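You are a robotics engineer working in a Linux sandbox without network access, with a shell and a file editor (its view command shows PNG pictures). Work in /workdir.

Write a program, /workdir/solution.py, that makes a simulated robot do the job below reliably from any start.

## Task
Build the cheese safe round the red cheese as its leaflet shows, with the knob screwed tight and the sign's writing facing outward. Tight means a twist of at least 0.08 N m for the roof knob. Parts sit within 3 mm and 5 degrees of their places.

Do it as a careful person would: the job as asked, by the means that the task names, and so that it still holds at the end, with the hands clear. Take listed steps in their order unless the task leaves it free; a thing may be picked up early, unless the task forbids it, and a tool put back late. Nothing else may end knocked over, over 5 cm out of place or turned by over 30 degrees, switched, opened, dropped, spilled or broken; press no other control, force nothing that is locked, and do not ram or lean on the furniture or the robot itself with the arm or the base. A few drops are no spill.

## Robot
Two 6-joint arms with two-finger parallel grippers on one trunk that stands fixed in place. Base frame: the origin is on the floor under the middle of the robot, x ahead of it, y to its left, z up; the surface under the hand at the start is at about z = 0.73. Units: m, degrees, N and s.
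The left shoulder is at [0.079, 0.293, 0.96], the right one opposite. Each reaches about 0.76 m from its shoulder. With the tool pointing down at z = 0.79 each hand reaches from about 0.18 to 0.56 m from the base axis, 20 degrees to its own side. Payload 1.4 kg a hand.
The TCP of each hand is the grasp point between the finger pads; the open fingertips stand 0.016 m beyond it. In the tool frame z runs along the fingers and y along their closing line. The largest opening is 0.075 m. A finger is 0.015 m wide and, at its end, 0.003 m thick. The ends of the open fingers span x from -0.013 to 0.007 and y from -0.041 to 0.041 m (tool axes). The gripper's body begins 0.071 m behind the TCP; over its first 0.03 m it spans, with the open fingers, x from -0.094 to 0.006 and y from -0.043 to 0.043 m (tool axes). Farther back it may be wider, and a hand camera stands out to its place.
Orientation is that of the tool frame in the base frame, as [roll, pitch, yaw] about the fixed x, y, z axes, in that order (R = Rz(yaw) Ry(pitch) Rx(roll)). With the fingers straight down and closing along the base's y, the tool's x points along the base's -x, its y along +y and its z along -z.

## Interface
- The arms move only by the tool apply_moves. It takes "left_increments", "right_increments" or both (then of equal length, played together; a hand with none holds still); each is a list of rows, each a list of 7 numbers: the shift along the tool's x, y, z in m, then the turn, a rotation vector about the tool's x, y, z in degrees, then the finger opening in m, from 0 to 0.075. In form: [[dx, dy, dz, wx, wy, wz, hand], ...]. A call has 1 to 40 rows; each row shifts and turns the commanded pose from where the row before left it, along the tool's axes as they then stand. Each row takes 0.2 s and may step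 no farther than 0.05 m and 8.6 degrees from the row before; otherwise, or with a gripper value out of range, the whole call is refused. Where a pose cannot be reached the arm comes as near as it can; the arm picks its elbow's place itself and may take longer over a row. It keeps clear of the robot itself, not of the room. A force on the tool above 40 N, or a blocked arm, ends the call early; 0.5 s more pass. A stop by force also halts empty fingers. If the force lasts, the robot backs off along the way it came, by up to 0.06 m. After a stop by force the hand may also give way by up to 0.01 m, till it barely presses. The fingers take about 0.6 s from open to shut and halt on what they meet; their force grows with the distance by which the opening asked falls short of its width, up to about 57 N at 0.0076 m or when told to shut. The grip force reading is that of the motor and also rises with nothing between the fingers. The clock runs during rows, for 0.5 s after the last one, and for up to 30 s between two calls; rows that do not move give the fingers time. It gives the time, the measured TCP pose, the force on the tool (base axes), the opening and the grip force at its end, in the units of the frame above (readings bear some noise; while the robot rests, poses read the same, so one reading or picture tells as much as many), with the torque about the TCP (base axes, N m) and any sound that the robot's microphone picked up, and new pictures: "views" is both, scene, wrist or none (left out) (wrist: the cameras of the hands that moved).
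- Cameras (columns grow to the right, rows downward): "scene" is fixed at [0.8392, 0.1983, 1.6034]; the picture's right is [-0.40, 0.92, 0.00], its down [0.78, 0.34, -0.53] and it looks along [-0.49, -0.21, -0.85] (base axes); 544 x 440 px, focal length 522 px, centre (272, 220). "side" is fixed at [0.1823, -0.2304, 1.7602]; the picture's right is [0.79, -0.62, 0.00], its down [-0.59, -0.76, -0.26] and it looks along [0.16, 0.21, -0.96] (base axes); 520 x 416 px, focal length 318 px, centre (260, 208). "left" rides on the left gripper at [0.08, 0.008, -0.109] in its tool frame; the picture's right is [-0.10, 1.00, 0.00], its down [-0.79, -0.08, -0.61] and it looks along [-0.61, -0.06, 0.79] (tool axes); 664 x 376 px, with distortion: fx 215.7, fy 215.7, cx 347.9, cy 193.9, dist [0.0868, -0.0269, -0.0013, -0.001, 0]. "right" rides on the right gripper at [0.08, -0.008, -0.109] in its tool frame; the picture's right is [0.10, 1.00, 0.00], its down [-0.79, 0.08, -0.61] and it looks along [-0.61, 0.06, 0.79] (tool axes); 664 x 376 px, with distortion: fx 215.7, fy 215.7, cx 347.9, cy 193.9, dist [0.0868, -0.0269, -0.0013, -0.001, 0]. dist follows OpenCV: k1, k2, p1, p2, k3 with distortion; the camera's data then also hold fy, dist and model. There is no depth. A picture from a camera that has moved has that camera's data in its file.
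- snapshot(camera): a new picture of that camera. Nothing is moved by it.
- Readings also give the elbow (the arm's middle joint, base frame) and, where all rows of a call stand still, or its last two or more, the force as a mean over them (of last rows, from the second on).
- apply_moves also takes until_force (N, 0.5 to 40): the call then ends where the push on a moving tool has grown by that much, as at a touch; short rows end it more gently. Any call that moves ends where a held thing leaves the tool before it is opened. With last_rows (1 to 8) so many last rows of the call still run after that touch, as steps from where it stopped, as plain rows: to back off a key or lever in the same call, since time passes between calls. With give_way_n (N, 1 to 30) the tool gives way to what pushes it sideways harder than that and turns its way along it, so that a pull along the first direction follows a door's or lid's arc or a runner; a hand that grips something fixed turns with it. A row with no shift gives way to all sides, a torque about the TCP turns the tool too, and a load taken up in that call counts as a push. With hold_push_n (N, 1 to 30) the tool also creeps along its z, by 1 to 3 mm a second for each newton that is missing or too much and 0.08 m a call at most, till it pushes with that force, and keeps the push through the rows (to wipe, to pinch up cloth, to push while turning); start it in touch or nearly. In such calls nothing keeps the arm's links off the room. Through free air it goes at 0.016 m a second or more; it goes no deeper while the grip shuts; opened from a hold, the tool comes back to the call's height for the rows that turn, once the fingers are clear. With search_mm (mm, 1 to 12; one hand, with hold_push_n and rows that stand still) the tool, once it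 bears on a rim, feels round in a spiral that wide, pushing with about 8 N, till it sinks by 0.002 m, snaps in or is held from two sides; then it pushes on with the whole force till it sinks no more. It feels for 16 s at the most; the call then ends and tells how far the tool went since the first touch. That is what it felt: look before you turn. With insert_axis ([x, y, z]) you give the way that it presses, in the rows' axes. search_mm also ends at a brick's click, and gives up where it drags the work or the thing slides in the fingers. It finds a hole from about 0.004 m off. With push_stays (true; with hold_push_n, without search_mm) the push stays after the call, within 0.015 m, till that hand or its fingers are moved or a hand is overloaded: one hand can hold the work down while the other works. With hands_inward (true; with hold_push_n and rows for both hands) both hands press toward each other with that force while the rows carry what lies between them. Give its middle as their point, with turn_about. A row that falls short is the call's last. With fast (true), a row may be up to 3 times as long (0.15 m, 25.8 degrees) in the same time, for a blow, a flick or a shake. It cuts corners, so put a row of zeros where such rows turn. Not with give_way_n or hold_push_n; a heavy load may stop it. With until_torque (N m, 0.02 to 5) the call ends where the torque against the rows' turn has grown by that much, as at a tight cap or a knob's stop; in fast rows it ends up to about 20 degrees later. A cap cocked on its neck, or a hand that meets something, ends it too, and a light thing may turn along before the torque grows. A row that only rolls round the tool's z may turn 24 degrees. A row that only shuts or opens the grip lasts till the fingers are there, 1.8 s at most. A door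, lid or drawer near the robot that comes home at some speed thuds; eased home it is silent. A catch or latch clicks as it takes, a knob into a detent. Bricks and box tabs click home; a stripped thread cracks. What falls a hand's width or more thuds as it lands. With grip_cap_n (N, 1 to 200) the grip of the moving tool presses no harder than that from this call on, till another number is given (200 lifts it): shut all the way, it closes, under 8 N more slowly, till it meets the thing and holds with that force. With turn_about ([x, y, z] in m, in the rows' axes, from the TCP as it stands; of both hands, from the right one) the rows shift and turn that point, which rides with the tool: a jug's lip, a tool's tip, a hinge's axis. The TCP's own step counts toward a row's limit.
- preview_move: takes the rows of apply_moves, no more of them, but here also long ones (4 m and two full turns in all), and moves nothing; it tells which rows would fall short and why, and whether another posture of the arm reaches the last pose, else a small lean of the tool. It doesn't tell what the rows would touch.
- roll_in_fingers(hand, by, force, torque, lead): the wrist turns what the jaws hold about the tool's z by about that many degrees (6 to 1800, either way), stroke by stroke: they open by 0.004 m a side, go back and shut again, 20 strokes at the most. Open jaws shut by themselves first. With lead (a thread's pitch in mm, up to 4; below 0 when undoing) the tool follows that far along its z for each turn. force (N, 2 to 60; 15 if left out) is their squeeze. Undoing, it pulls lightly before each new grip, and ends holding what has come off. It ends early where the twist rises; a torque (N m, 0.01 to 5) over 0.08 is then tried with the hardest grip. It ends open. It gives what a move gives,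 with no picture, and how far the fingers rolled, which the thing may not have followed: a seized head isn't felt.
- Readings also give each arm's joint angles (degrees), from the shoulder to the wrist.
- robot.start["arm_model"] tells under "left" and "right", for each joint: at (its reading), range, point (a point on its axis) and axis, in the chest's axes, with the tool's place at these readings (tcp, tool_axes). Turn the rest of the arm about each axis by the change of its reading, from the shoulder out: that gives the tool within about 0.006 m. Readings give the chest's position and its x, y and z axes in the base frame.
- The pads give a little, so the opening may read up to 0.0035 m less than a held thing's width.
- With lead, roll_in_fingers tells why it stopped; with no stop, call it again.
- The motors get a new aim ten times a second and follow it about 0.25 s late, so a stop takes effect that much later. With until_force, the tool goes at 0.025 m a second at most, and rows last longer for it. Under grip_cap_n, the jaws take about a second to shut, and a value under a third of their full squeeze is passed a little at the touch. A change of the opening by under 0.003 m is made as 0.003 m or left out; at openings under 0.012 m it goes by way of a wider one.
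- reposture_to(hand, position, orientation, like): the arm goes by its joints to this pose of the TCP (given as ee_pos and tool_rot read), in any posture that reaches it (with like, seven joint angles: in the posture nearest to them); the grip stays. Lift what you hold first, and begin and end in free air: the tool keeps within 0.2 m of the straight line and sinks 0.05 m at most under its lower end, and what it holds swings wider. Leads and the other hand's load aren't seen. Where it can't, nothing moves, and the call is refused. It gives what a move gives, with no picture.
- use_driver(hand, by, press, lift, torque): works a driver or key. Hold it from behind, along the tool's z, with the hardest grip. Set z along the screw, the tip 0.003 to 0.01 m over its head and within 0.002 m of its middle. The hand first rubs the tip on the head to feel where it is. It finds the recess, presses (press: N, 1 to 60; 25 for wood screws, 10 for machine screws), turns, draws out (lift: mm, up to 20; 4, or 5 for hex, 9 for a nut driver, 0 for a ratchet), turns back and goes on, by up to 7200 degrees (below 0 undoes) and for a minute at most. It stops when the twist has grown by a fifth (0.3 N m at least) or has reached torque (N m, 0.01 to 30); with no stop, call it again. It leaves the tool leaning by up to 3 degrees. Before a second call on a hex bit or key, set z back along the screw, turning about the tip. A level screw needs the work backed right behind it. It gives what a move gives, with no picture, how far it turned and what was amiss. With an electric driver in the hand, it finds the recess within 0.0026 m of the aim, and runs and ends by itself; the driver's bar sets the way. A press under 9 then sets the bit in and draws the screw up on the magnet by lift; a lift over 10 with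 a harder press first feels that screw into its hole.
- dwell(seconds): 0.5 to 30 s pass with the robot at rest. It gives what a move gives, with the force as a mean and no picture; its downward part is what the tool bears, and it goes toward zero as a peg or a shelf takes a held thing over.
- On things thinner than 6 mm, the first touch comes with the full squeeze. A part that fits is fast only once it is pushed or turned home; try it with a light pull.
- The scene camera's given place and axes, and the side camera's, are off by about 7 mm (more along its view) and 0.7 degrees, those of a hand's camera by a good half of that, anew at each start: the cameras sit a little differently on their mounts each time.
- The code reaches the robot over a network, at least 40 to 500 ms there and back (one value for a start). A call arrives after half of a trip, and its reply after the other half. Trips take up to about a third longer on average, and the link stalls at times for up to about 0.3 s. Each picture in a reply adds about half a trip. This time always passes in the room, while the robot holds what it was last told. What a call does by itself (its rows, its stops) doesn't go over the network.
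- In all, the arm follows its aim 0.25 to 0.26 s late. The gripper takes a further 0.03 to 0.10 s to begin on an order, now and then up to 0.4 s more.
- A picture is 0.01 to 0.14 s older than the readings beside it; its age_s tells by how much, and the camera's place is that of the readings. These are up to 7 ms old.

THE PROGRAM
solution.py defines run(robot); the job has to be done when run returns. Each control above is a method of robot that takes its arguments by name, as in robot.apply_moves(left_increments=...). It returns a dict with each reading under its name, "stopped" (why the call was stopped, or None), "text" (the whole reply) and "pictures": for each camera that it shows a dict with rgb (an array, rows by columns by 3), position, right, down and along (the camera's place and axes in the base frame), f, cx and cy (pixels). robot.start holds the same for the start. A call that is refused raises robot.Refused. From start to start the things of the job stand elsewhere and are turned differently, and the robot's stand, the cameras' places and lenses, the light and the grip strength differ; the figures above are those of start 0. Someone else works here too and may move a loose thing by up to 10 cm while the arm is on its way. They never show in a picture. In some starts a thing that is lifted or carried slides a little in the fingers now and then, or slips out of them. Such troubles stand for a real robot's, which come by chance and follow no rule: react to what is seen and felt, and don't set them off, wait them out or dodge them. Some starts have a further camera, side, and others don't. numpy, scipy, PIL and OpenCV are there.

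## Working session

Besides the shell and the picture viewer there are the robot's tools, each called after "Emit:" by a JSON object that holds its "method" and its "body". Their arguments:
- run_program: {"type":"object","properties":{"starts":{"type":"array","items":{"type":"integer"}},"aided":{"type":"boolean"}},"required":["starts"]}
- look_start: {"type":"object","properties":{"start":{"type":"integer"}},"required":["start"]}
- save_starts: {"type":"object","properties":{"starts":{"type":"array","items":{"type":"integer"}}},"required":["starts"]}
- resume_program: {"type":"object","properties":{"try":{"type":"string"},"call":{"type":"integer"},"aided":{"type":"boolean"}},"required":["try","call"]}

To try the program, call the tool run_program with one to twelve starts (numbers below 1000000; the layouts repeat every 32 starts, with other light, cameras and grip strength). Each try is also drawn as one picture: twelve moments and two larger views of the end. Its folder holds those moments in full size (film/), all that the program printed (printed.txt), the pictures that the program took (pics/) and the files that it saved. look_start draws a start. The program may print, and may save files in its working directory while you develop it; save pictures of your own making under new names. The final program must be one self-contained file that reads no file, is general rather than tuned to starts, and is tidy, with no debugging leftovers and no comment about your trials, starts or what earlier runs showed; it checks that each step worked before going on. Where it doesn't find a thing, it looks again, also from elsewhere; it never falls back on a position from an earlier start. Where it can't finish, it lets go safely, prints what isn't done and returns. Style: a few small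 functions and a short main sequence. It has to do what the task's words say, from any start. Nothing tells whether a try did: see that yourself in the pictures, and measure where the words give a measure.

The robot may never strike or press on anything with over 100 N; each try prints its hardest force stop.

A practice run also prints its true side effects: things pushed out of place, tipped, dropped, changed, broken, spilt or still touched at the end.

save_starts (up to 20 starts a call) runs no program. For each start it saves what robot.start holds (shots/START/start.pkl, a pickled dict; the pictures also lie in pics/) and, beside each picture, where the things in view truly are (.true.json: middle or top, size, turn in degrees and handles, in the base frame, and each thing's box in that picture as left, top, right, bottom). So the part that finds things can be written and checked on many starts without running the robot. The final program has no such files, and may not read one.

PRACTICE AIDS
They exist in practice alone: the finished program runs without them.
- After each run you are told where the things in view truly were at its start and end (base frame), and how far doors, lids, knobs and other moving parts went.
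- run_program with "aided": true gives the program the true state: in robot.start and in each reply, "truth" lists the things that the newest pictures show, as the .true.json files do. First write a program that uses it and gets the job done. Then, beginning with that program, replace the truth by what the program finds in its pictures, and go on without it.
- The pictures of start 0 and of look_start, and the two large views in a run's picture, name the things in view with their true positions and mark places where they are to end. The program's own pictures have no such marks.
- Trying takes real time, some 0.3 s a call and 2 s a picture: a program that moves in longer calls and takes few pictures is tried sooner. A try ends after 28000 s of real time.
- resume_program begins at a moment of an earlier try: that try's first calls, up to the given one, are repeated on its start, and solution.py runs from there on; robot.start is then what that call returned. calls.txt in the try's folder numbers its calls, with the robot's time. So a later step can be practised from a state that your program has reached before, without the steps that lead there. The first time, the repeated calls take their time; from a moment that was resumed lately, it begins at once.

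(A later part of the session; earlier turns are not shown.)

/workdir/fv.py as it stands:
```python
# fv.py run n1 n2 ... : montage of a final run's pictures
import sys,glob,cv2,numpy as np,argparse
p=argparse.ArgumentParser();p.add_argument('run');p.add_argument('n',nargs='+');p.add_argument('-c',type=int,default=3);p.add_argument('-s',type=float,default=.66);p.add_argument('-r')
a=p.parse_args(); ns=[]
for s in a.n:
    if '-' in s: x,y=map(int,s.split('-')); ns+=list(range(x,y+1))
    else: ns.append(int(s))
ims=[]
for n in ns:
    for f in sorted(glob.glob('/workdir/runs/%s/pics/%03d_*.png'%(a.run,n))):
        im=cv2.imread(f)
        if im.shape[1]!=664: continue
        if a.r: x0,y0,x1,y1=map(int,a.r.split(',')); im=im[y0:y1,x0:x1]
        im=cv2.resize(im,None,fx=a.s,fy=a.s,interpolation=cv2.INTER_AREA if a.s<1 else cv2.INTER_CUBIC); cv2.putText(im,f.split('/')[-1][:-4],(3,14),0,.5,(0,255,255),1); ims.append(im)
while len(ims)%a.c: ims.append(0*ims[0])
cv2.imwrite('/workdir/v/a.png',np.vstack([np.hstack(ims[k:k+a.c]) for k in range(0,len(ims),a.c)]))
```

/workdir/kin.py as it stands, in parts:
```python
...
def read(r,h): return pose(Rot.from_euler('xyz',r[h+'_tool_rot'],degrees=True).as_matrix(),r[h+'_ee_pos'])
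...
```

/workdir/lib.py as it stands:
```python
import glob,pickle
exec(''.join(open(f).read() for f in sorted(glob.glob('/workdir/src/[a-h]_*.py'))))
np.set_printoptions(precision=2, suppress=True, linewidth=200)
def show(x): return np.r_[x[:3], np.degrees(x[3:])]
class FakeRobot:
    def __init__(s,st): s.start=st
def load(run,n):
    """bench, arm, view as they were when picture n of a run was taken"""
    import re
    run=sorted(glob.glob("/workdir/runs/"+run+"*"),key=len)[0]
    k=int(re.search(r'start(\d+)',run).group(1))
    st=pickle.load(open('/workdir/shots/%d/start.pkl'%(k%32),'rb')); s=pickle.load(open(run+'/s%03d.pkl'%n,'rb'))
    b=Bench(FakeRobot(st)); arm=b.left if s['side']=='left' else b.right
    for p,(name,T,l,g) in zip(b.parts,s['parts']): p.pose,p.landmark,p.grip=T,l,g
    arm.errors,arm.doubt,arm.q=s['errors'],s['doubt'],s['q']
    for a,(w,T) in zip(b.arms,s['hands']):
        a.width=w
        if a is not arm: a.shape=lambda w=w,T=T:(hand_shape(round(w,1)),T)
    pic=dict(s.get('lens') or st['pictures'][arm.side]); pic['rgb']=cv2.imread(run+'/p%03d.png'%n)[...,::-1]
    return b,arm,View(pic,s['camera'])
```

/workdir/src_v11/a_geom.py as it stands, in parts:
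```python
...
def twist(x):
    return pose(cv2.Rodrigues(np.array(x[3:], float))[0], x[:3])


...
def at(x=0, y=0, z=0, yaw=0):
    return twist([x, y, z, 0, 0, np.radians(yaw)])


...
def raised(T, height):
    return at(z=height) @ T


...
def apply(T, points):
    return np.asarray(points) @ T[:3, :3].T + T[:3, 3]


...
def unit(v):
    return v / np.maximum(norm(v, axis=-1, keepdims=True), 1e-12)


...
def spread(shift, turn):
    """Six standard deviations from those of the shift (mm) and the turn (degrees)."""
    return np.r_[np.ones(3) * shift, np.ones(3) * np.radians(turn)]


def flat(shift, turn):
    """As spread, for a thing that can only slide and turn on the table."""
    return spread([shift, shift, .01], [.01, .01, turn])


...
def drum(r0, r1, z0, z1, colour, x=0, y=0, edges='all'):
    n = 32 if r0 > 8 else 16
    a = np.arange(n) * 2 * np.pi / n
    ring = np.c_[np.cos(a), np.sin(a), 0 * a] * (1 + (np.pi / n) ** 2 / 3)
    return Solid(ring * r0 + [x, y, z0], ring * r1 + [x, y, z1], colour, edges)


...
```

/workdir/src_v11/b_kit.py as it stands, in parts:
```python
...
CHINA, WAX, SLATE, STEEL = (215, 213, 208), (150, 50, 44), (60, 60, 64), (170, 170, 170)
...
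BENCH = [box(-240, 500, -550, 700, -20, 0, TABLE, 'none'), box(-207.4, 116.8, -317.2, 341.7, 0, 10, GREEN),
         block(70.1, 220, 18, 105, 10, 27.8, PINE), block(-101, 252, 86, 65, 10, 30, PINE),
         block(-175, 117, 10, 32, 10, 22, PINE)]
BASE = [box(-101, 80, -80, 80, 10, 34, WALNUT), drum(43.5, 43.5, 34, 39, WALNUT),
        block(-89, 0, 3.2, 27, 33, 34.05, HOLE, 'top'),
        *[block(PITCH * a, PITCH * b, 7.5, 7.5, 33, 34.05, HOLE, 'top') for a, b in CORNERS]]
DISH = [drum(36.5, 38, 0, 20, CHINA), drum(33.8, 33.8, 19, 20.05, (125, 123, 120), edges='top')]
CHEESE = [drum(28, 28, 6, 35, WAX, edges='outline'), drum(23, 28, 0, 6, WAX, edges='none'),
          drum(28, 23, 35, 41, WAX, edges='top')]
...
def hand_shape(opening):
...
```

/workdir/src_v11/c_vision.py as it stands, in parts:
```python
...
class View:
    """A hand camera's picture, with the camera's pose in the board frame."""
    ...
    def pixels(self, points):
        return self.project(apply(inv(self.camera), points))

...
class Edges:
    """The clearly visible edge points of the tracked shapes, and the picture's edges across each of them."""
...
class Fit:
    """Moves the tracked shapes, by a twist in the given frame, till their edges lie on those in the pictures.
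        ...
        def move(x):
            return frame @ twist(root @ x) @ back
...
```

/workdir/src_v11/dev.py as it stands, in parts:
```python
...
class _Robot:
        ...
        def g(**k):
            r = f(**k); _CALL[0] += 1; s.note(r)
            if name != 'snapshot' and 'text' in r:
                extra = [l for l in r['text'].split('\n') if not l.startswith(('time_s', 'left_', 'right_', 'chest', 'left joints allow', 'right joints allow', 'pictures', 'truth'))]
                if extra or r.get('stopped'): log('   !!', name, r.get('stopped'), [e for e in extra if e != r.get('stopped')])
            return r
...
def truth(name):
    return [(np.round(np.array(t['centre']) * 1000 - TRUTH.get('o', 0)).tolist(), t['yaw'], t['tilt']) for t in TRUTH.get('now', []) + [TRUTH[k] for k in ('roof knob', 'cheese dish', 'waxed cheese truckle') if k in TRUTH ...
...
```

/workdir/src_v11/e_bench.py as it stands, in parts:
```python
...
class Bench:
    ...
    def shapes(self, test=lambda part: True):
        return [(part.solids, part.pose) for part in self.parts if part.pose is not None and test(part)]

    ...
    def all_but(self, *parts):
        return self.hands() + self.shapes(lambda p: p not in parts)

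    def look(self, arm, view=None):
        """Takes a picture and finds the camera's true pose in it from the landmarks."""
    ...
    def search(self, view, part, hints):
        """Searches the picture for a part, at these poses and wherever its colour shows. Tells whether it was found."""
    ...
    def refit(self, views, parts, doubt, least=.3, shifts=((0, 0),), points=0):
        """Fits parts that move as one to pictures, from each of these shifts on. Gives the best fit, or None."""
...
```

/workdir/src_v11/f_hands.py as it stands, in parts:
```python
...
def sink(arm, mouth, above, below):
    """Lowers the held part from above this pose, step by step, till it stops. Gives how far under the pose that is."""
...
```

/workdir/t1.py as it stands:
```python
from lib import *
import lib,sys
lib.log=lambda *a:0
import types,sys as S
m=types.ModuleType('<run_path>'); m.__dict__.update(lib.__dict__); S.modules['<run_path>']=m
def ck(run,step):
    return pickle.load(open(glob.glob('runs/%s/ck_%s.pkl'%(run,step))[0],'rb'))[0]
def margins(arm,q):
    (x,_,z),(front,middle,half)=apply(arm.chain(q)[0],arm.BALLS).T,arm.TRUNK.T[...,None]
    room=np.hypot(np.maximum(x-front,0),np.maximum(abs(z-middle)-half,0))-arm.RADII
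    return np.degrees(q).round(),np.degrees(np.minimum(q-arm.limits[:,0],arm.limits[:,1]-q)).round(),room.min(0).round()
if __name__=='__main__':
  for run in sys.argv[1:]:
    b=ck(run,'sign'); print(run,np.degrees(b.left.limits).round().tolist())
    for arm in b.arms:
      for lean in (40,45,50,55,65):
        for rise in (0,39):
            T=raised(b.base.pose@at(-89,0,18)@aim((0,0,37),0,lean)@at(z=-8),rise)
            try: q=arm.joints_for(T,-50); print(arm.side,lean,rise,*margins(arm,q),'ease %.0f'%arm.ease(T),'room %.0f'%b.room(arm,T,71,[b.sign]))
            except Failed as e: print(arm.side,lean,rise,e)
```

View /workdir/v/a.png

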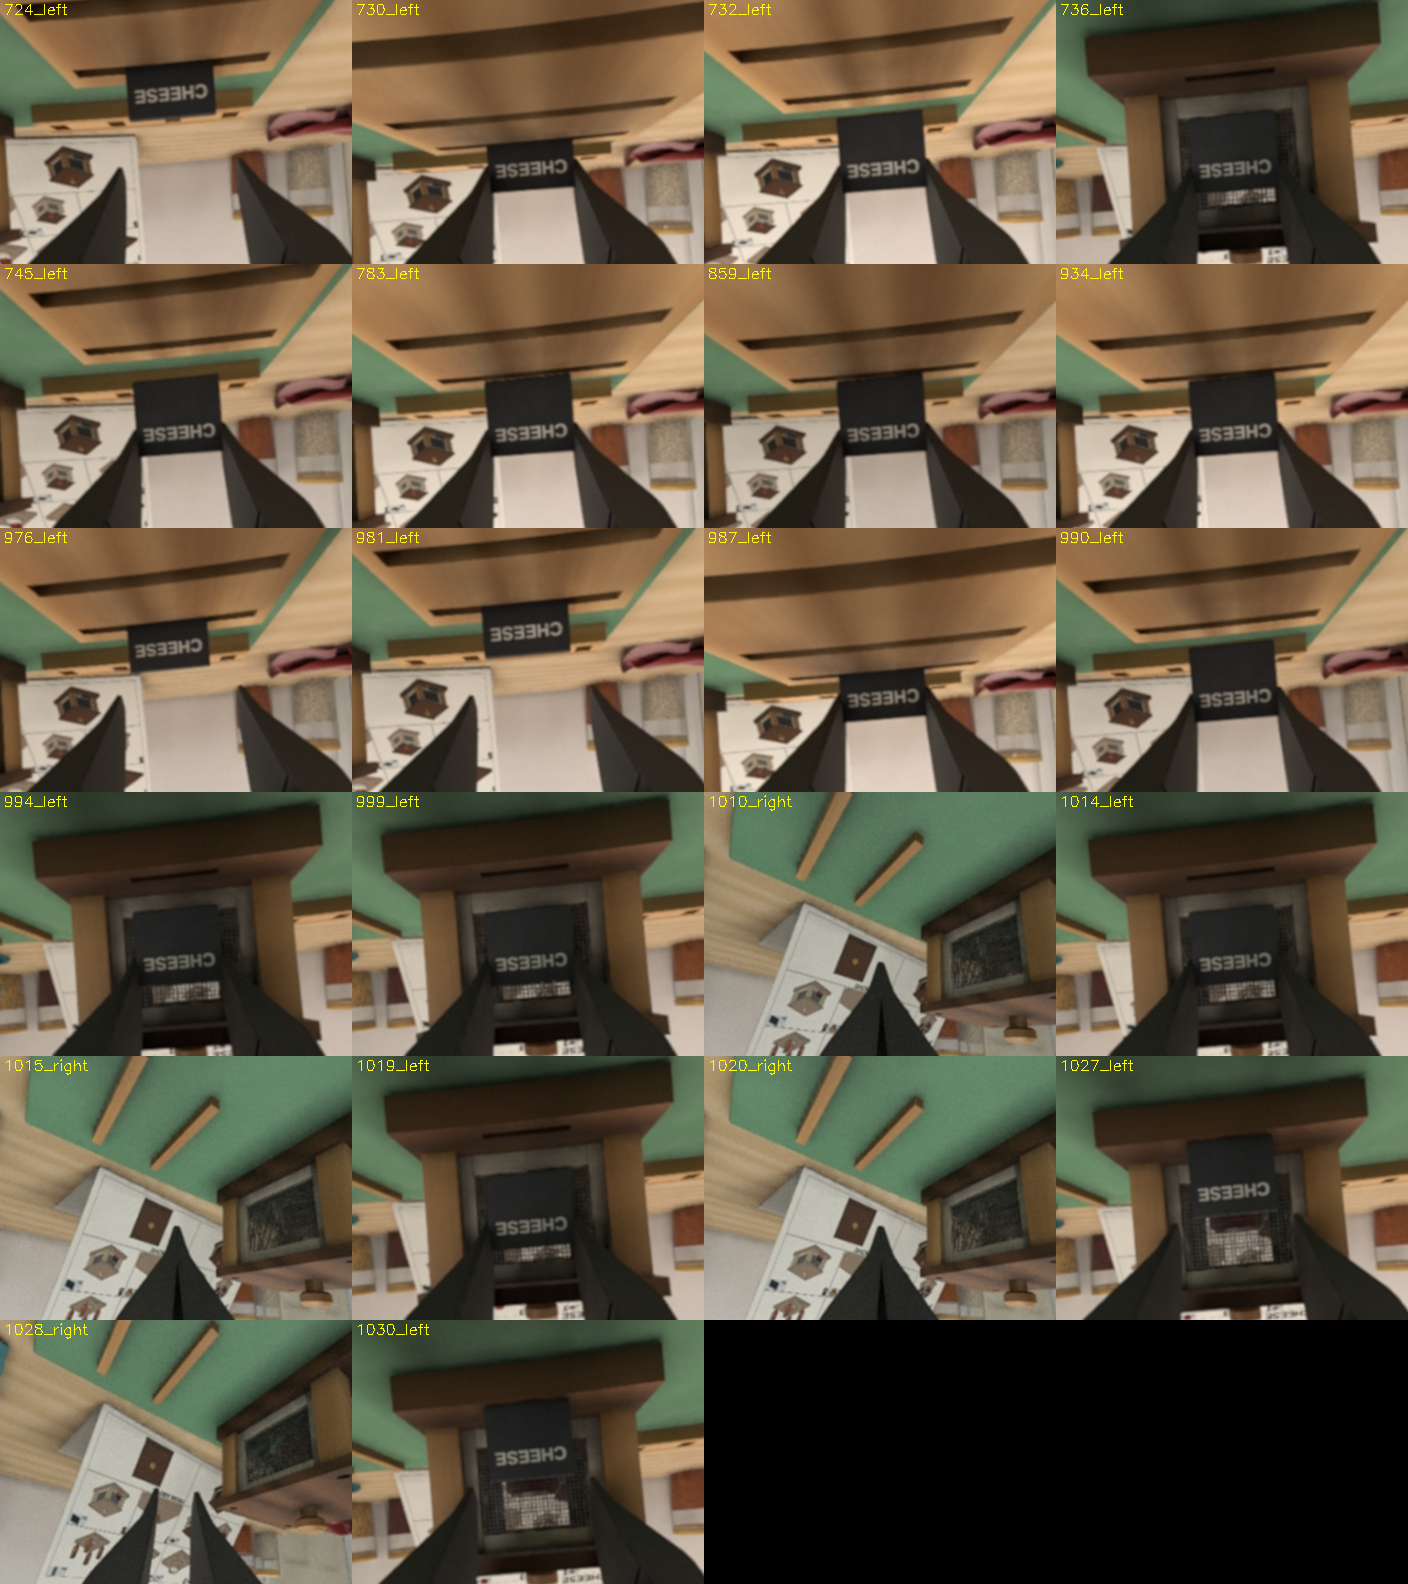

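```bash
cd /workdir && ls runs/034_start109/pics | grep png | sed 's/.png//;s/_left/l/;s/_right/r/' | sort -n | tr '\n' ' '
```

```text
000_scene 000_side 000l 000r 002l 005r 006r 007l 010r 011r 012r 014l 016r 019l 024r 029l 031r 036r 040r 044r 046r 052r 053l 065r 067l 075l 085l 086l 088r 089l 091r 095r 098r 101r 103r 108r 109l 118r 119l 125l 129l 132l 135l 139l 140r 160l 161r 163l 167l 170l 172l 177l 178r 203l 204r 207l 210l 213l 215l 220l 221r 257l 258r 274l 275r 277l 280l 284l 286l 290l 291r 308l 309r 313l 316l 319l 321l 326l 327r 348l 349r 374l 375r 400l 401r 431l 432r 462l 463r 480l 481r 496l 497r 518l 519l 523l 527l 530l 532l 536l 537r 556l 557r 560l 563l 566l 568l 572l 573r 602l 603r 632l 633r 662l 663r 692l 693r 722l 723r 756l 757r 778l 779l 783l 786l 789l 792l 796l 797r 817l 818r 820l 823l 826l 828l 833l 834r 853l 854r 857l 860l 863l 865l 869l 870r 889l 890r 894r 897r 900r 902r 906r 907l 917r 918l 919l 920r 923r 925l 929l 932l 935l 937l 941l 942r 952l 953r 955l 956r 963r 967r 1005r 1006l 1009r 1049r 1050l 1053r 1090r 1091l 1094r 1104r 1105l 1119l 1122l 1125l 1127l 1131l 1132r 1149l 1150r 1167l 1168r 1170r 1172l 1176r 1178l 1179l 1183l 1186l 1189l 1191l 1196l 1197r 1214l 1215r 1216l 
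```

```bash
cd /workdir && python3 fv.py 034_start109 316-349 400 401 462 463 480 481 496 497 530-573 722 723 796 797 -c 6 -s .62 -r 150,0,560,290
```

```text
(no output)
```

View /workdir/v/a.png

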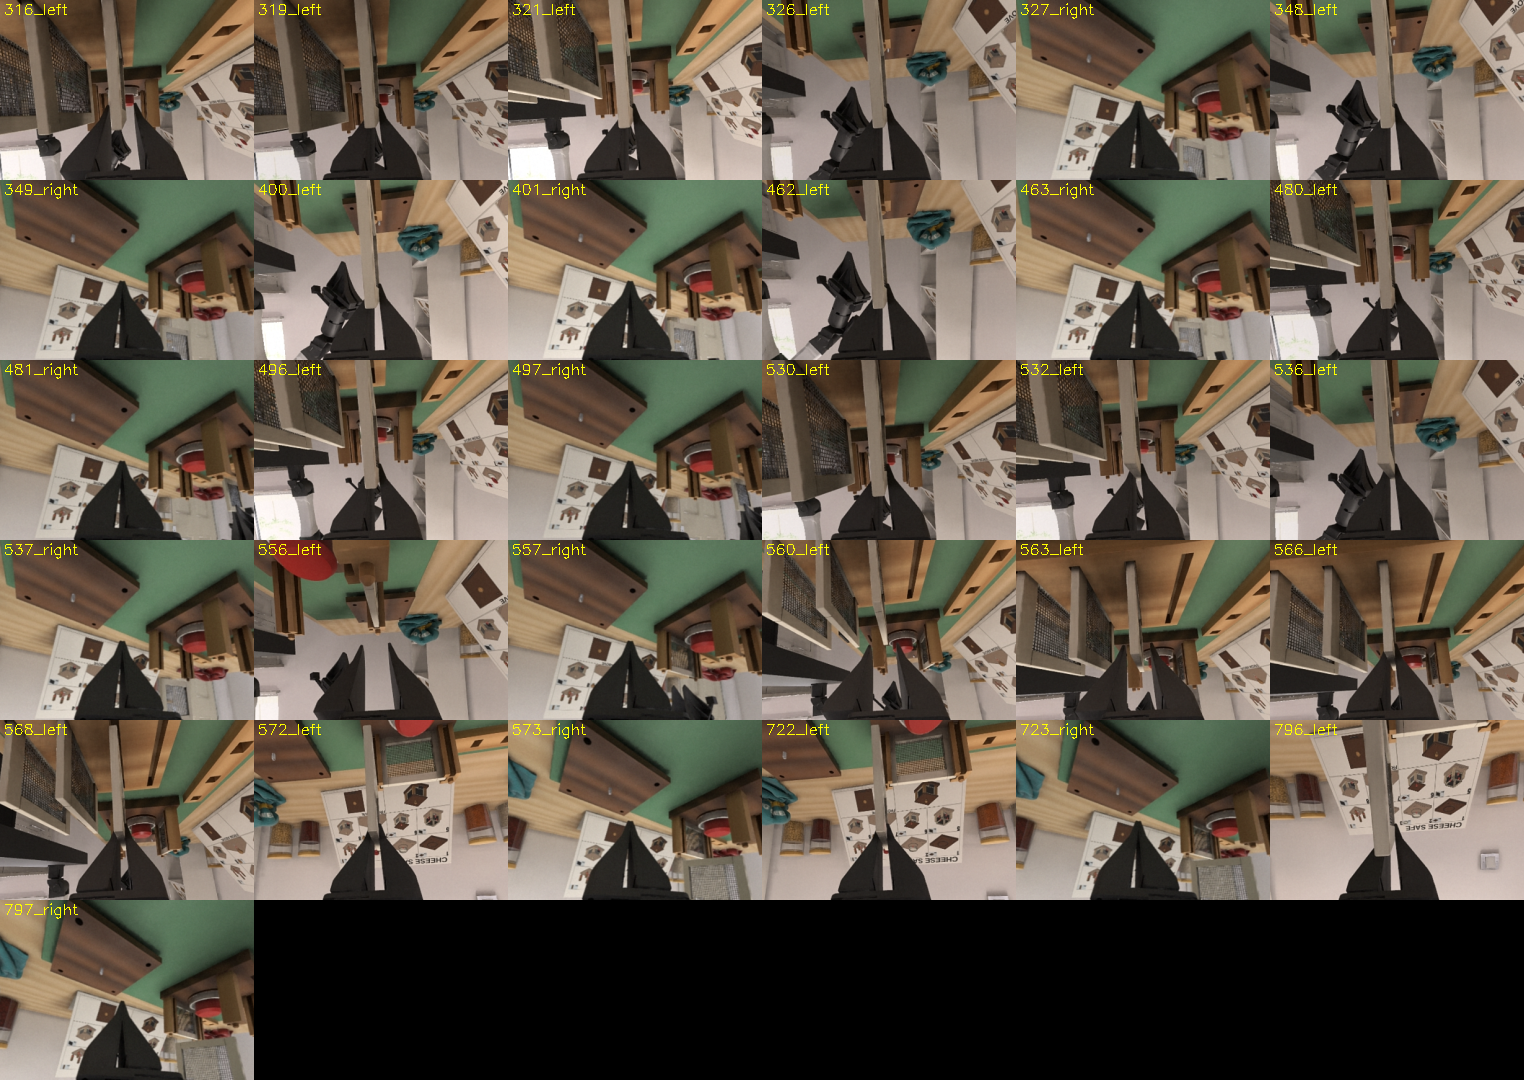

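```bash
cd /workdir && sed -n '/===== drawing/,/===== cheese/p' runs/035_start112/dev.log | grep -v 'step\|views' | cut -c1-170; grep -h hooked runs/03[235]*/dev.log | awk '{print $3}' | sort | uniq -c
```

```text
[44] ===== drawing the base near call 44 real 77
[44] drag [-57.6  69.3   0. ]
[44] travel right spare 0.0 19
[45] right 19 rows  tool [ -39.02 -224.78  157.77] lag [ 1.12  1.33 -2.29] F [ 6.8 -1.4 -0.5] w 24.3 t 86.8
[46] right 3 rows  tool [ -39.4  -225.37  156.98] lag [ 0.72  0.73 -3.09] F [2.6 0.4 0. ] w 0.0 t 88.2
[46] grip base left [-69.  65.  42.] lean 25 head -20 -20 merit 30
[46] travel left spare 0.0 10
[47] left 10 rows  tool [-70.3   62.15  70.67] lag [-1.31 -2.3   6.67] F [ 1.  -0.4  2.5] w 0.0 t 91.5
[48] left 1 rows  tool [-69.69  62.03  65.46] lag [-0.56 -2.41  5.62] F [-1.1  0.9 -0.2] w 0.0 t 92.2
[49] left 9 rows  tool [-68.45  64.34  60.52] lag [0.83 0.04 0.53] F [-1.4  3.4 -0.3] w 0.0 t 94.6
[50] picture 20 left
[50]    fit 20 look m 0.71 n 881 [-0.5   3.47  1.27 -0.01  0.2  -0.27]
[51] left 9 rows  tool [-71.35  64.56  59.42] lag [-1.11  0.41 -0.16] F [ 2.  -1.6 -1. ] w 0.0 t 98.2
[52] left 6 rows  tool [-71.33  64.75  49.8 ] lag [ 0.72 -2.02 12.68] F [0.  0.7 4.7] w 0.0 t 100.0
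[52] hooked 1 [-2.05  0.36  7.72]
[53] left 4 rows  tool [-71.17  65.38  49.72] lag [  8.68 -10.06  21.89] F [ 1.4 -1.1  2.4] w 0.0 t 101.3
[53] hooked 2 [-1.89  0.99  7.64]
[54] left 4 rows  tool [-71.11  65.95  48.99] lag [ 16.76 -18.29  29.86] F [ 0.7 -1.7  4. ] w 0.0 t 102.7
[54] hooked 3 [-1.83  1.55  6.91]
[55] left 4 rows  tool [-71.49  65.83  48.29] lag [ 24.52 -27.4   37.39] F [ 1.5 -3.1  7.2] w 0.0 t 104.1
[55] hooked 4 [-2.21  1.43  6.21]
[55] trouble the fingertip does not go into the socket
[56] left 3 rows  tool [-70.6   71.64  48.46] lag [ 25.62 -21.5   37.09] F [ 3.  -1.4  7.1] w 21.0 t 105.7
[57] left 12 rows  tool [-70.57  74.76  90.55] lag [ 0.14  3.21 -3.26] F [-6.4  6.9 -0.6] w 21.0 t 108.8
[58] left 9 rows  tool [-70.63  71.07  95.56] lag [-0.06 -0.5   2.  ] F [-3.3  2.   0. ] w 21.0 t 111.1
[59] right 3 rows  tool [ -39.71 -225.39  157.08] lag [ 0.42  0.73 -2.99] F [ 1.2  0.1 -0.3] w 21.0 t 112.5
[60] right 6 rows  tool [ -41.52 -225.05  198.55] lag [-1.87  0.32 -3.6 ] F [-4.6  1.  -2.6] w 21.0 t 114.3
[61] right 9 rows  tool [ -40.44 -224.36  201.62] lag [-0.75  0.98 -0.46] F [1.6 0.  0.2] w 21.0 t 116.7
[62] picture 21 left
[62]    fit 21 look m 0.84 n 605 [-0.95 -0.39 -0.53 -0.06 -0.04 -0.01]
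[62] base [ 0.8  -0.14 -0.   -0.    0.    0.2 ] [([-10.0, 0.0, 24.0], -90.0, 0)]
[62] drag [-57.92  69.69   0.  ]
[62] travel right spare 0.0 2
[63] right 2 rows  tool [ -40.16 -226.29  162.84] lag [-0.93 -1.18  2.83] F [1.1 0.9 1.5] w 21.0 t 121.7
[64] right 3 rows  tool [ -40.07 -226.2   162.93] lag [-0.83 -1.08  2.93] F [ 0.3 -0.1  1.4] w 0.0 t 123.1
[64] grip base left [-69.  65.  42.] lean 25 head -20 -20 merit 30
[64] travel left spare 0.0 1
[65] left 1 rows  tool [-67.43  63.76  68.16] lag [ 1.24 -0.3   4.25] F [-0.9  1.4  1.1] w 0.0 t 124.8
[66] left 1 rows  tool [-67.49  63.75  64.44] lag [ 1.2  -0.37  4.51] F [-5.1  7.   0.1] w 0.0 t 125.6
[67] left 9 rows  tool [-68.23  63.25  61.75] lag [ 0.49 -0.81  1.72] F [-0.3  0.1  0. ] w 0.0 t 128.0
[68] picture 22 left
[68]    fit 22 look m 0.71 n 874 [ 0.06  0.07  0.24 -0.03  0.1   0.01]
[69] left 9 rows  tool [-67.5   63.63  62.5 ] lag [ 1.66 -1.31  4.43] F [ 1.6 -1.3 -0.2] w 0.0 t 131.5
[70] left 6 rows  tool [-68.26  63.66  45.98] lag [ 3.15 -2.97  9.  ] F [-0.4 -0.3  0.7] w 0.0 t 133.2
[70] hooked 1 [ 0.37 -0.57  3.9 ]
[71] left 4 rows  tool [-68.37  64.03  44.54] lag [ 10.78 -11.28  17.  ] F [-4.6  5.2  2.9] w 0.0 t 134.6
[71] hooked 2 [ 0.26 -0.2   2.46]
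[72] left 4 rows  tool [-69.09  64.36  44.03] lag [ 18.06 -19.8   25.07] F [-0.5  1.9  3.1] w 0.0 t 136.0
[72] hooked 3 [-0.46  0.13  1.95]
[73] left 33 rows  tool [-131.45  138.28   42.77] lag [ 48.56 -54.96  36.21] F [ 4.3 -6.   4.9] w 0.0 t 143.2
[73] moved [-61.04  72.02]
[74] left 11 rows  tool [-127.93  136.66   46.14] lag [1.8  0.42 4.1 ] F [-3.   2.5  0.9] w 0.0 t 146.0
[75] left 6 rows  tool [-130.24  137.4    67.54] lag [-0.5   1.16 -4.81] F [ 2.5 -2.7 -3.1] w 0.0 t 147.8
[75] travel left spare 0.0 8
[76] left 8 rows  tool [-64.25 103.87 152.39] lag [ 0.43 -1.53  2.55] F [-8.7  6.5 -1.4] w 0.0 t 150.0
[77] picture 23 left
[77]    fit 23 look m 0.84 n 636 [ 1.06  0.74  0.99  0.09 -0.01 -0.11]
[77] base [-61.2   69.2   -0.    -0.     0.    -0.74] [([-72.0, 70.0, 24.0], -91.0, 0)]
[78] picture 24 left
[78]    fit 24 look m 0.82 n 903 [ 0.21  0.42  0.08  0.08 -0.03 -0.04]
[78]    fit 24 refit:dish m 0.88 n 170 [ 1.43 -0.23 -0.    0.    0.   -0.  ]
[78] dish at [ 0.44 -1.65] true-believed [-0.1  0.2  0.2] yaw -93.0 tilt 0
[78] ===== cheese call 78 real 134
     30 1
     13 2
      9 3
      8 4
```

```bash
cd /workdir && cat > t2.py <<'EOF'
import glob,re,pickle,numpy as np
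np.set_printoptions(precision=1,suppress=True,linewidth=200,sign=' ')
from t1 import *
rows=[]
for d in sorted(glob.glob('runs/03[235]_*')):
    if not glob.glob(d+'/dev.log'): continue
    T=dict(pickle.load(open(d+'/truth.pkl','rb'))); L=open(d+'/dev.log').read().split('\n'); pics=[]; cur=''
    for l in L:
        if '=====' in l: cur=l
        m=re.search(r'\] picture (\d+) (\w+)',l)
        if m: pics.append(int(m[1]))
        if '] sink' in l: sink=np.array(l.split('[')[2].split(']')[0].split(),float)
        if 'settled cheese' in l:
            v=np.array(l.split('[')[2].split(']')[0].split(),float); n=pics[-2]
            ts=T[n]; g=lambda k:next((t for t in ts if k in t[0]),None); b,c,di=g('base'),g('truckle'),g('cheese dish')
            a=np.radians(b[2]+90); ring=b[1][:2]+10.5*np.array([np.cos(a),np.sin(a)])
            s=pickle.load(open(d+'/s%03d.pkl'%n,'rb')); P={p[0]:p[1] for p in s['parts']}
            aim_=(P['dish'][:2,3]-P['base'][:2,3]).clip(-2,2)/2; true=c[1][:2]-ring; cam=s['camera'][:2,3]-P['base'][:2,3]
            rows.append((d,n,true,aim_+sink[:2],aim_+v[:2],cam))
            print(d[5:],n,'true',true,'dish',di[1][:2]-ring,'dish err',P['dish'][:2,3]-P['base'][:2,3]-(di[1][:2]-ring),'arm err',aim_+sink[:2]-true,'vis err',aim_+v[:2]-true,'cam',cam.round())
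pickle.dump(rows,open('ch.pkl','wb'))
A=np.array([r[3]-r[2] for r in rows]); V=np.array([r[4]-r[2] for r in rows]); U=unit(np.array([r[5] for r in rows]))
np.set_printoptions(precision=2)
for n,E in (('arm',A),('vis',V),('mean',(A+V)/2)):
    R=np.c_[(E*U).sum(1),E[:,1]*U[:,0]-E[:,0]*U[:,1]]
    print(n,E.mean(0),E.std(0),'toward cam / across',R.mean(0),R.std(0))
EOF
python3 t2.py
```

```text
032_start34 31 true [ 1.5 -1. ] dish [ 1.5 -1. ] dish err [-0.72 -0.21] arm err [-1.26  0.79] vis err [-0.11 -0.07] cam [-111.  -12.]
032_start37 40 true [-0.5  1. ] dish [ 0.5 -1. ] dish err [-0.29  0.38] arm err [ 0.77 -1.6 ] vis err [ 0.11 -0.19] cam [-117.   -7.]
032_start53 46 true [ 0.5  -2.18] dish [ 1.5  -1.18] dish err [-0.78  0.35] arm err [ 0.29  1.69] vis err [-0.06  0.86] cam [ -46. -102.]
032_start55 38 true [ 1.5   0.82] dish [ 1.5  -1.18] dish err [-0.6   0.72] arm err [-0.6  -0.93] vis err [ 0.21 -1.67] cam [ 10. -79.]
032_start56 26 true [-0.5 -2. ] dish [ 0.5 -1. ] dish err [ 0.19  0.16] arm err [-0.02  1.95] vis err [-0.65  1.3 ] cam [-44.  61.]
032_start71 27 true [ 2.5 -4. ] dish [ 1.5 -2. ] dish err [ 0.04  1.01] arm err [-0.93  4.81] vis err [ 0.07  0.96] cam [-110.  -18.]
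032_start71 36 true [ 0.5 -2. ] dish [ 1.5 -2. ] dish err [ 0.04  1.  ] arm err [-0.76  1.8 ] vis err [ 0.22  0.49] cam [-111.  -10.]
032_start80 32 true [ 0.5  -2.82] dish [ 0.5  -1.82] dish err [ 0.09  0.55] arm err [-0.71  1.53] vis err [-1.27  1.58] cam [-75.  32.]
032_start86 32 true [ 0.5 -1. ] dish [ 0.5 -1. ] dish err [-0.04  0.25] arm err [-0.2   0.88] vis err [-0.07 -1.54] cam [  6. -80.]
032_start86 41 true [ 0.5  0. ] dish [ 0.5 -1. ] dish err [-0.04  0.25] arm err [ 0.12 -0.2 ] vis err [-0.15 -1.88] cam [ 46. -68.]
033_start38 37 true [ 0.5  0. ] dish [ 0.5 -1. ] dish err [ 0.34  0.53] arm err [ 0.27  0.24] vis err [-0.26  0.84] cam [-44.  66.]
033_start40 34 true [ 0.5 -2. ] dish [ 1.5 -1. ] dish err [ 0.34  0.55] arm err [ 0.44  2.6 ] vis err [ 0.3   0.81] cam [-114.  -15.]
033_start43 40 true [ 0.5 -1. ] dish [ 0.5 -1. ] dish err [-0.21  0.02] arm err [-0.87  0.71] vis err [-0.36 -0.55] cam [-50.  69.]
033_start46 32 true [-1.5 -1. ] dish [ 0.5 -1. ] dish err [ 0.23  0.1 ] arm err [ 0.72 -0.39] vis err [ 0.86 -0.21] cam [-87. -61.]
033_start47 42 true [ 0.5  0. ] dish [ 1.5 -1. ] dish err [-1.06  0.29] arm err [ 0.32  0.31] vis err [-0.12 -0.62] cam [-45.  66.]
033_start49 41 true [ 5.5  0. ] dish [ 0.5 -1. ] dish err [-0.12 -0.16] arm err [-4.29  0.13] vis err [-0.55  0.26] cam [-129.   -9.]
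033_start49 50 true [ 0.5 -1. ] dish [ 0.5 -1. ] dish err [-0.12 -0.17] arm err [-0.06  1.33] vis err [ 1.17  0.67] cam [-132.   -9.]
033_start50 35 true [-0.5  0. ] dish [ 0.5 -1. ] dish err [-0.1   0.26] arm err [-0.1 -0.1] vis err [ 0.11 -0.41] cam [  6. -99.]
033_start52 40 true [ 0.5 -2. ] dish [ 1.5 -1. ] dish err [-0.64 -0.34] arm err [-0.81  1.24] vis err [-0.04  0.6 ] cam [   2. -113.]
033_start57 40 true [ 0.5  1. ] dish [ 0.5 -1. ] dish err [ 0.87  0.71] arm err [ 0.9   0.08] vis err [ 0.51 -0.76] cam [-122.  -15.]
033_start59 42 true [ 0.5 -1. ] dish [ 0.5 -1. ] dish err [ 0.03 -0.56] arm err [ 0.42  0.63] vis err [-0.66  1.09] cam [-50.  69.]
033_start61 42 true [-0.5   0.18] dish [ 0.5  -0.82] dish err [ 0.21 -0.39] arm err [ 1.23 -0.91] vis err [-0.3   0.69] cam [-47.  65.]
033_start61 51 true [ 0.5  -1.82] dish [-0.5  -1.82] dish err [ 1.22  0.61] arm err [ 0.03  1.21] vis err [ 0.08  0.43] cam [   4. -115.]
033_start62 38 true [ 1.5 -2. ] dish [ 1.5 -2. ] dish err [-0.93  0.78] arm err [-0.56  2.17] vis err [ 0.02  0.39] cam [   3. -109.]
033_start62 47 true [ 0.5 -2. ] dish [ 1.5 -2. ] dish err [-0.93  0.78] arm err [ 0.07  1.5 ] vis err [-0.25  0.7 ] cam [-53. -97.]
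035_start109 34 true [ 0.5 -1. ] dish [ 1.5 -2. ] dish err [-0.74  0.7 ] arm err [-0.37 -0.24] vis err [-0.   -1.47] cam [  4. -79.]
035_start109 43 true [ 0.5 -2. ] dish [ 1.5 -2. ] dish err [-0.74  0.7 ] arm err [-0.13  1.23] vis err [ 0.31 -0.2 ] cam [ 42. -63.]
035_start112 34 true [-0.5  -1.82] dish [ 0.5  -1.82] dish err [-0.09  0.16] arm err [ 0.57  0.79] vis err [-0.84  1.94] cam [-53.  66.]
035_start112 43 true [-0.5  -0.82] dish [ 0.5  -1.82] dish err [-0.09  0.16] arm err [ 0.29 -0.03] vis err [ 0.31  0.61] cam [ 51. -69.]
035_start120 28 true [-0.5 -1. ] dish [-0.5  0. ] dish err [ 0.47 -0.05] arm err [ 0.17  1.48] vis err [ 0.93 -0.82] cam [ 44. -67.]
035_start120 37 true [-1.5  2. ] dish [-0.5  0. ] dish err [ 0.47 -0.05] arm err [ 1.84 -1.73] vis err [ 0.09 -1.68] cam [-37. -75.]
035_start124 25 true [-0.5 -1. ] dish [ 0.5  0. ] dish err [-0.15  0.04] arm err [ 1.36  0.91] vis err [-0.11  0.65] cam [-48.  65.]
035_start128 30 true [ 0.5 -1. ] dish [ 0.5 -2. ] dish err [ 0.38  1.34] arm err [ 0.13  0.28] vis err [ 0.51  0.2 ] cam [-47.  64.]
arm [-0.05  0.73] [ 1.01  1.25] toward cam / across [-0.06 -0.48] [ 1.19  1.22]
vis [-0.    0.09] [ 0.49  0.97] toward cam / across [ 0.36 -0.11] [ 0.89  0.5 ]
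mean [-0.03  0.41] [ 0.61  0.97] toward cam / across [ 0.15 -0.3 ] [ 0.86  0.8 ]
```

```bash
cd /workdir && cat > t3.py <<'EOF'
from t1 import *
import lib,os
rows=pickle.load(open('ch.pkl','rb'))
if not os.path.exists('chv.pkl'):
    out=[]
    for d,n,true,_,_,cam in rows:
        b,arm,own=load(d[5:],n); b2,arm2,side=load(d[5:],n+1)
        b.safe=[b.base,b.dish]; b2.safe=[b2.base,b2.dish]
        b.look(arm,own); b.refit([own],b.safe,flat(.8,.4)); b2.look(arm2,side)
        fit=Fit([side],b.shapes(lambda p:p in b.safe),b.all_but(*b.safe),b.base.pose,spread(1,.3),2.5); side.camera=inv(fit.move)@side.camera
        own.rgb=own.rgb.astype(np.uint8); side.rgb=side.rgb.astype(np.uint8)
        out.append(([(v.rgb,v.camera,v.f,v.lens,v.centre) for v in (own,side)],b.base.pose,b.dish.pose,[(a.width,s[1]) for a,s in zip(b.arms,b.hands())],true,cam))
    pickle.dump(out,open('chv.pkl','wb'))
S=pickle.load(open('chv.pkl','rb'))
def mk(v):
    w=View.__new__(View); w.rgb,w.camera,w.f,w.lens,w.centre=v; w.rgb=w.rgb.astype(np.float32); return w
def ev(name,solids,doubt,use=(0,1),z=38):
    E=[];M=[]
    for vs,base,dish,hands,true,cam in S:
        views=[mk(vs[k]) for k in use]; T=base@at(0,0,z)
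        others=[(BASE,base),(DISH,dish),(BENCH,at())]+[(hand_shape(round(w,1)),H) for w,H in hands]
        f=Fit(views,[(solids,T)],others,raised(T,20),doubt,2.5)
        e=apply(f.move@T,[0,0,20])[:2]-base[:2,3]-true; u=unit(cam); E.append([e@u,e[1]*u[0]-e[0]*u[1],norm(cam),f.twist[2]]); M.append(f.match)
    E=np.array(E); near=E[:,2]<95
    print(name,'near',E[near,:2].mean(0),E[near,:2].std(0),'far',E[~near,:2].mean(0),E[~near,:2].std(0),'rms %.2f max %.1f m %.2f z %.2f'%(np.sqrt((E[:,:2]**2).sum(1).mean()),norm(E[:,:2],axis=1).max(),np.mean(M),E[:,3].mean()))
def cheese(r=28,c=6,rt=23,h=41,top='top'):
    return [drum(r,r,c,h-c,WAX,edges='outline'),drum(rt,r,0,c,WAX,edges='none'),drum(r,rt,h-c,h,WAX,edges=top)]
if __name__=='__main__':
    D=spread([1.5,1.5,.5],1.5)
    ev('now',CHEESE,D); ev('own',CHEESE,D,(0,))
    ev('flat',CHEESE,flat(1.5,1)); ev('flat own',CHEESE,flat(1.5,1),(0,))
    for r in (27.5,28.5): ev('flat r%s'%r,cheese(r),flat(1.5,1))
    for h in (40,42): ev('flat h%s'%h,cheese(h=h),flat(1.5,1))
    for rt in (21,25): ev('flat rt%s'%rt,cheese(rt=rt),flat(1.5,1))
    ev('outline',cheese(top='outline'),flat(1.5,1))
EOF
OMP_NUM_THREADS=1 python3 t3.py
```

```text
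now near [ 0.89 -0.16] [0.82 0.43] far [-0.24 -0.21] [0.46 0.49] rms 1.08 max 2.2 m 0.73 z 0.09
own near [ 0.75 -0.15] [1.04 0.42] far [-0.29 -0.18] [0.46 0.44] rms 1.12 max 2.1 m 0.80 z 0.06
flat near [ 0.89 -0.14] [0.82 0.43] far [-0.45 -0.22] [0.37 0.48] rms 1.09 max 2.1 m 0.72 z 0.00
flat own near [ 0.8  -0.12] [1.03 0.44] far [-0.54 -0.19] [0.4  0.47] rms 1.17 max 2.1 m 0.79 z 0.00
flat r27.5 near [-0.16 -0.11] [1.3  0.58] far [-0.28 -0.34] [0.33 0.55] rms 1.19 max 2.3 m 0.48 z 0.00
flat r28.5 near [ 1.23 -0.22] [1.01 0.67] far [-0.6  -0.21] [0.42 0.64] rms 1.45 max 3.0 m 0.72 z -0.00
flat h40 near [ 0.36 -0.05] [0.76 0.49] far [-1.51 -0.33] [0.71 0.53] rms 1.40 max 3.4 m 0.70 z 0.00
flat h42 near [ 1.43 -0.18] [1.02 0.42] far [ 0.67 -0.27] [0.29 0.59] rms 1.50 max 2.8 m 0.72 z -0.00
flat rt21 near [ 0.94 -0.11] [0.81 0.42] far [-0.78 -0.37] [1.04 0.58] rms 1.39 max 2.7 m 0.69 z 0.00
flat rt25 near [ 1.43 -0.19] [1.22 0.43] far [ 1.57 -0.71] [0.44 0.83] rms 1.94 max 3.3 m 0.43 z -0.00
outline near [ 0.8  -0.08] [1.   0.39] far [-0.74 -0.16] [0.48 0.5 ] rms 1.21 max 2.1 m 0.62 z 0.00
```

```bash
cd /workdir && cat > t4.py <<'EOF'
from t3 import *
ims=[]
for k in (3,8,9,25,27,30,0,1):
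    vs,base,dish,hands,true,cam=S[k]; v=mk(vs[0]); T=at(*true)@base@at(0,0,38)
    others=[(BASE,base),(DISH,dish),(BENCH,at())]+[(hand_shape(round(w,1)),H) for w,H in hands]
    E=Edges(v,[(CHEESE,T)],others,4); c=v.pixels(apply(T,[0,0,20])).astype(int); s=4
    im=cv2.resize(vs[0][0][c[1]-48:c[1]+48,c[0]-48:c[0]+48,::-1],None,fx=s,fy=s,interpolation=cv2.INTER_CUBIC)
    for p in E.pixels: cv2.circle(im,tuple(((p-c+48.5)*s-.5).round().astype(int).tolist()),1,(0,255,0),-1)
    ims.append(im)
cv2.imwrite('v/a.png',np.vstack([np.hstack(ims[:4]),np.hstack(ims[4:])]))
EOF
OMP_NUM_THREADS=1 python3 t4.py
```

```text
(no output)
```

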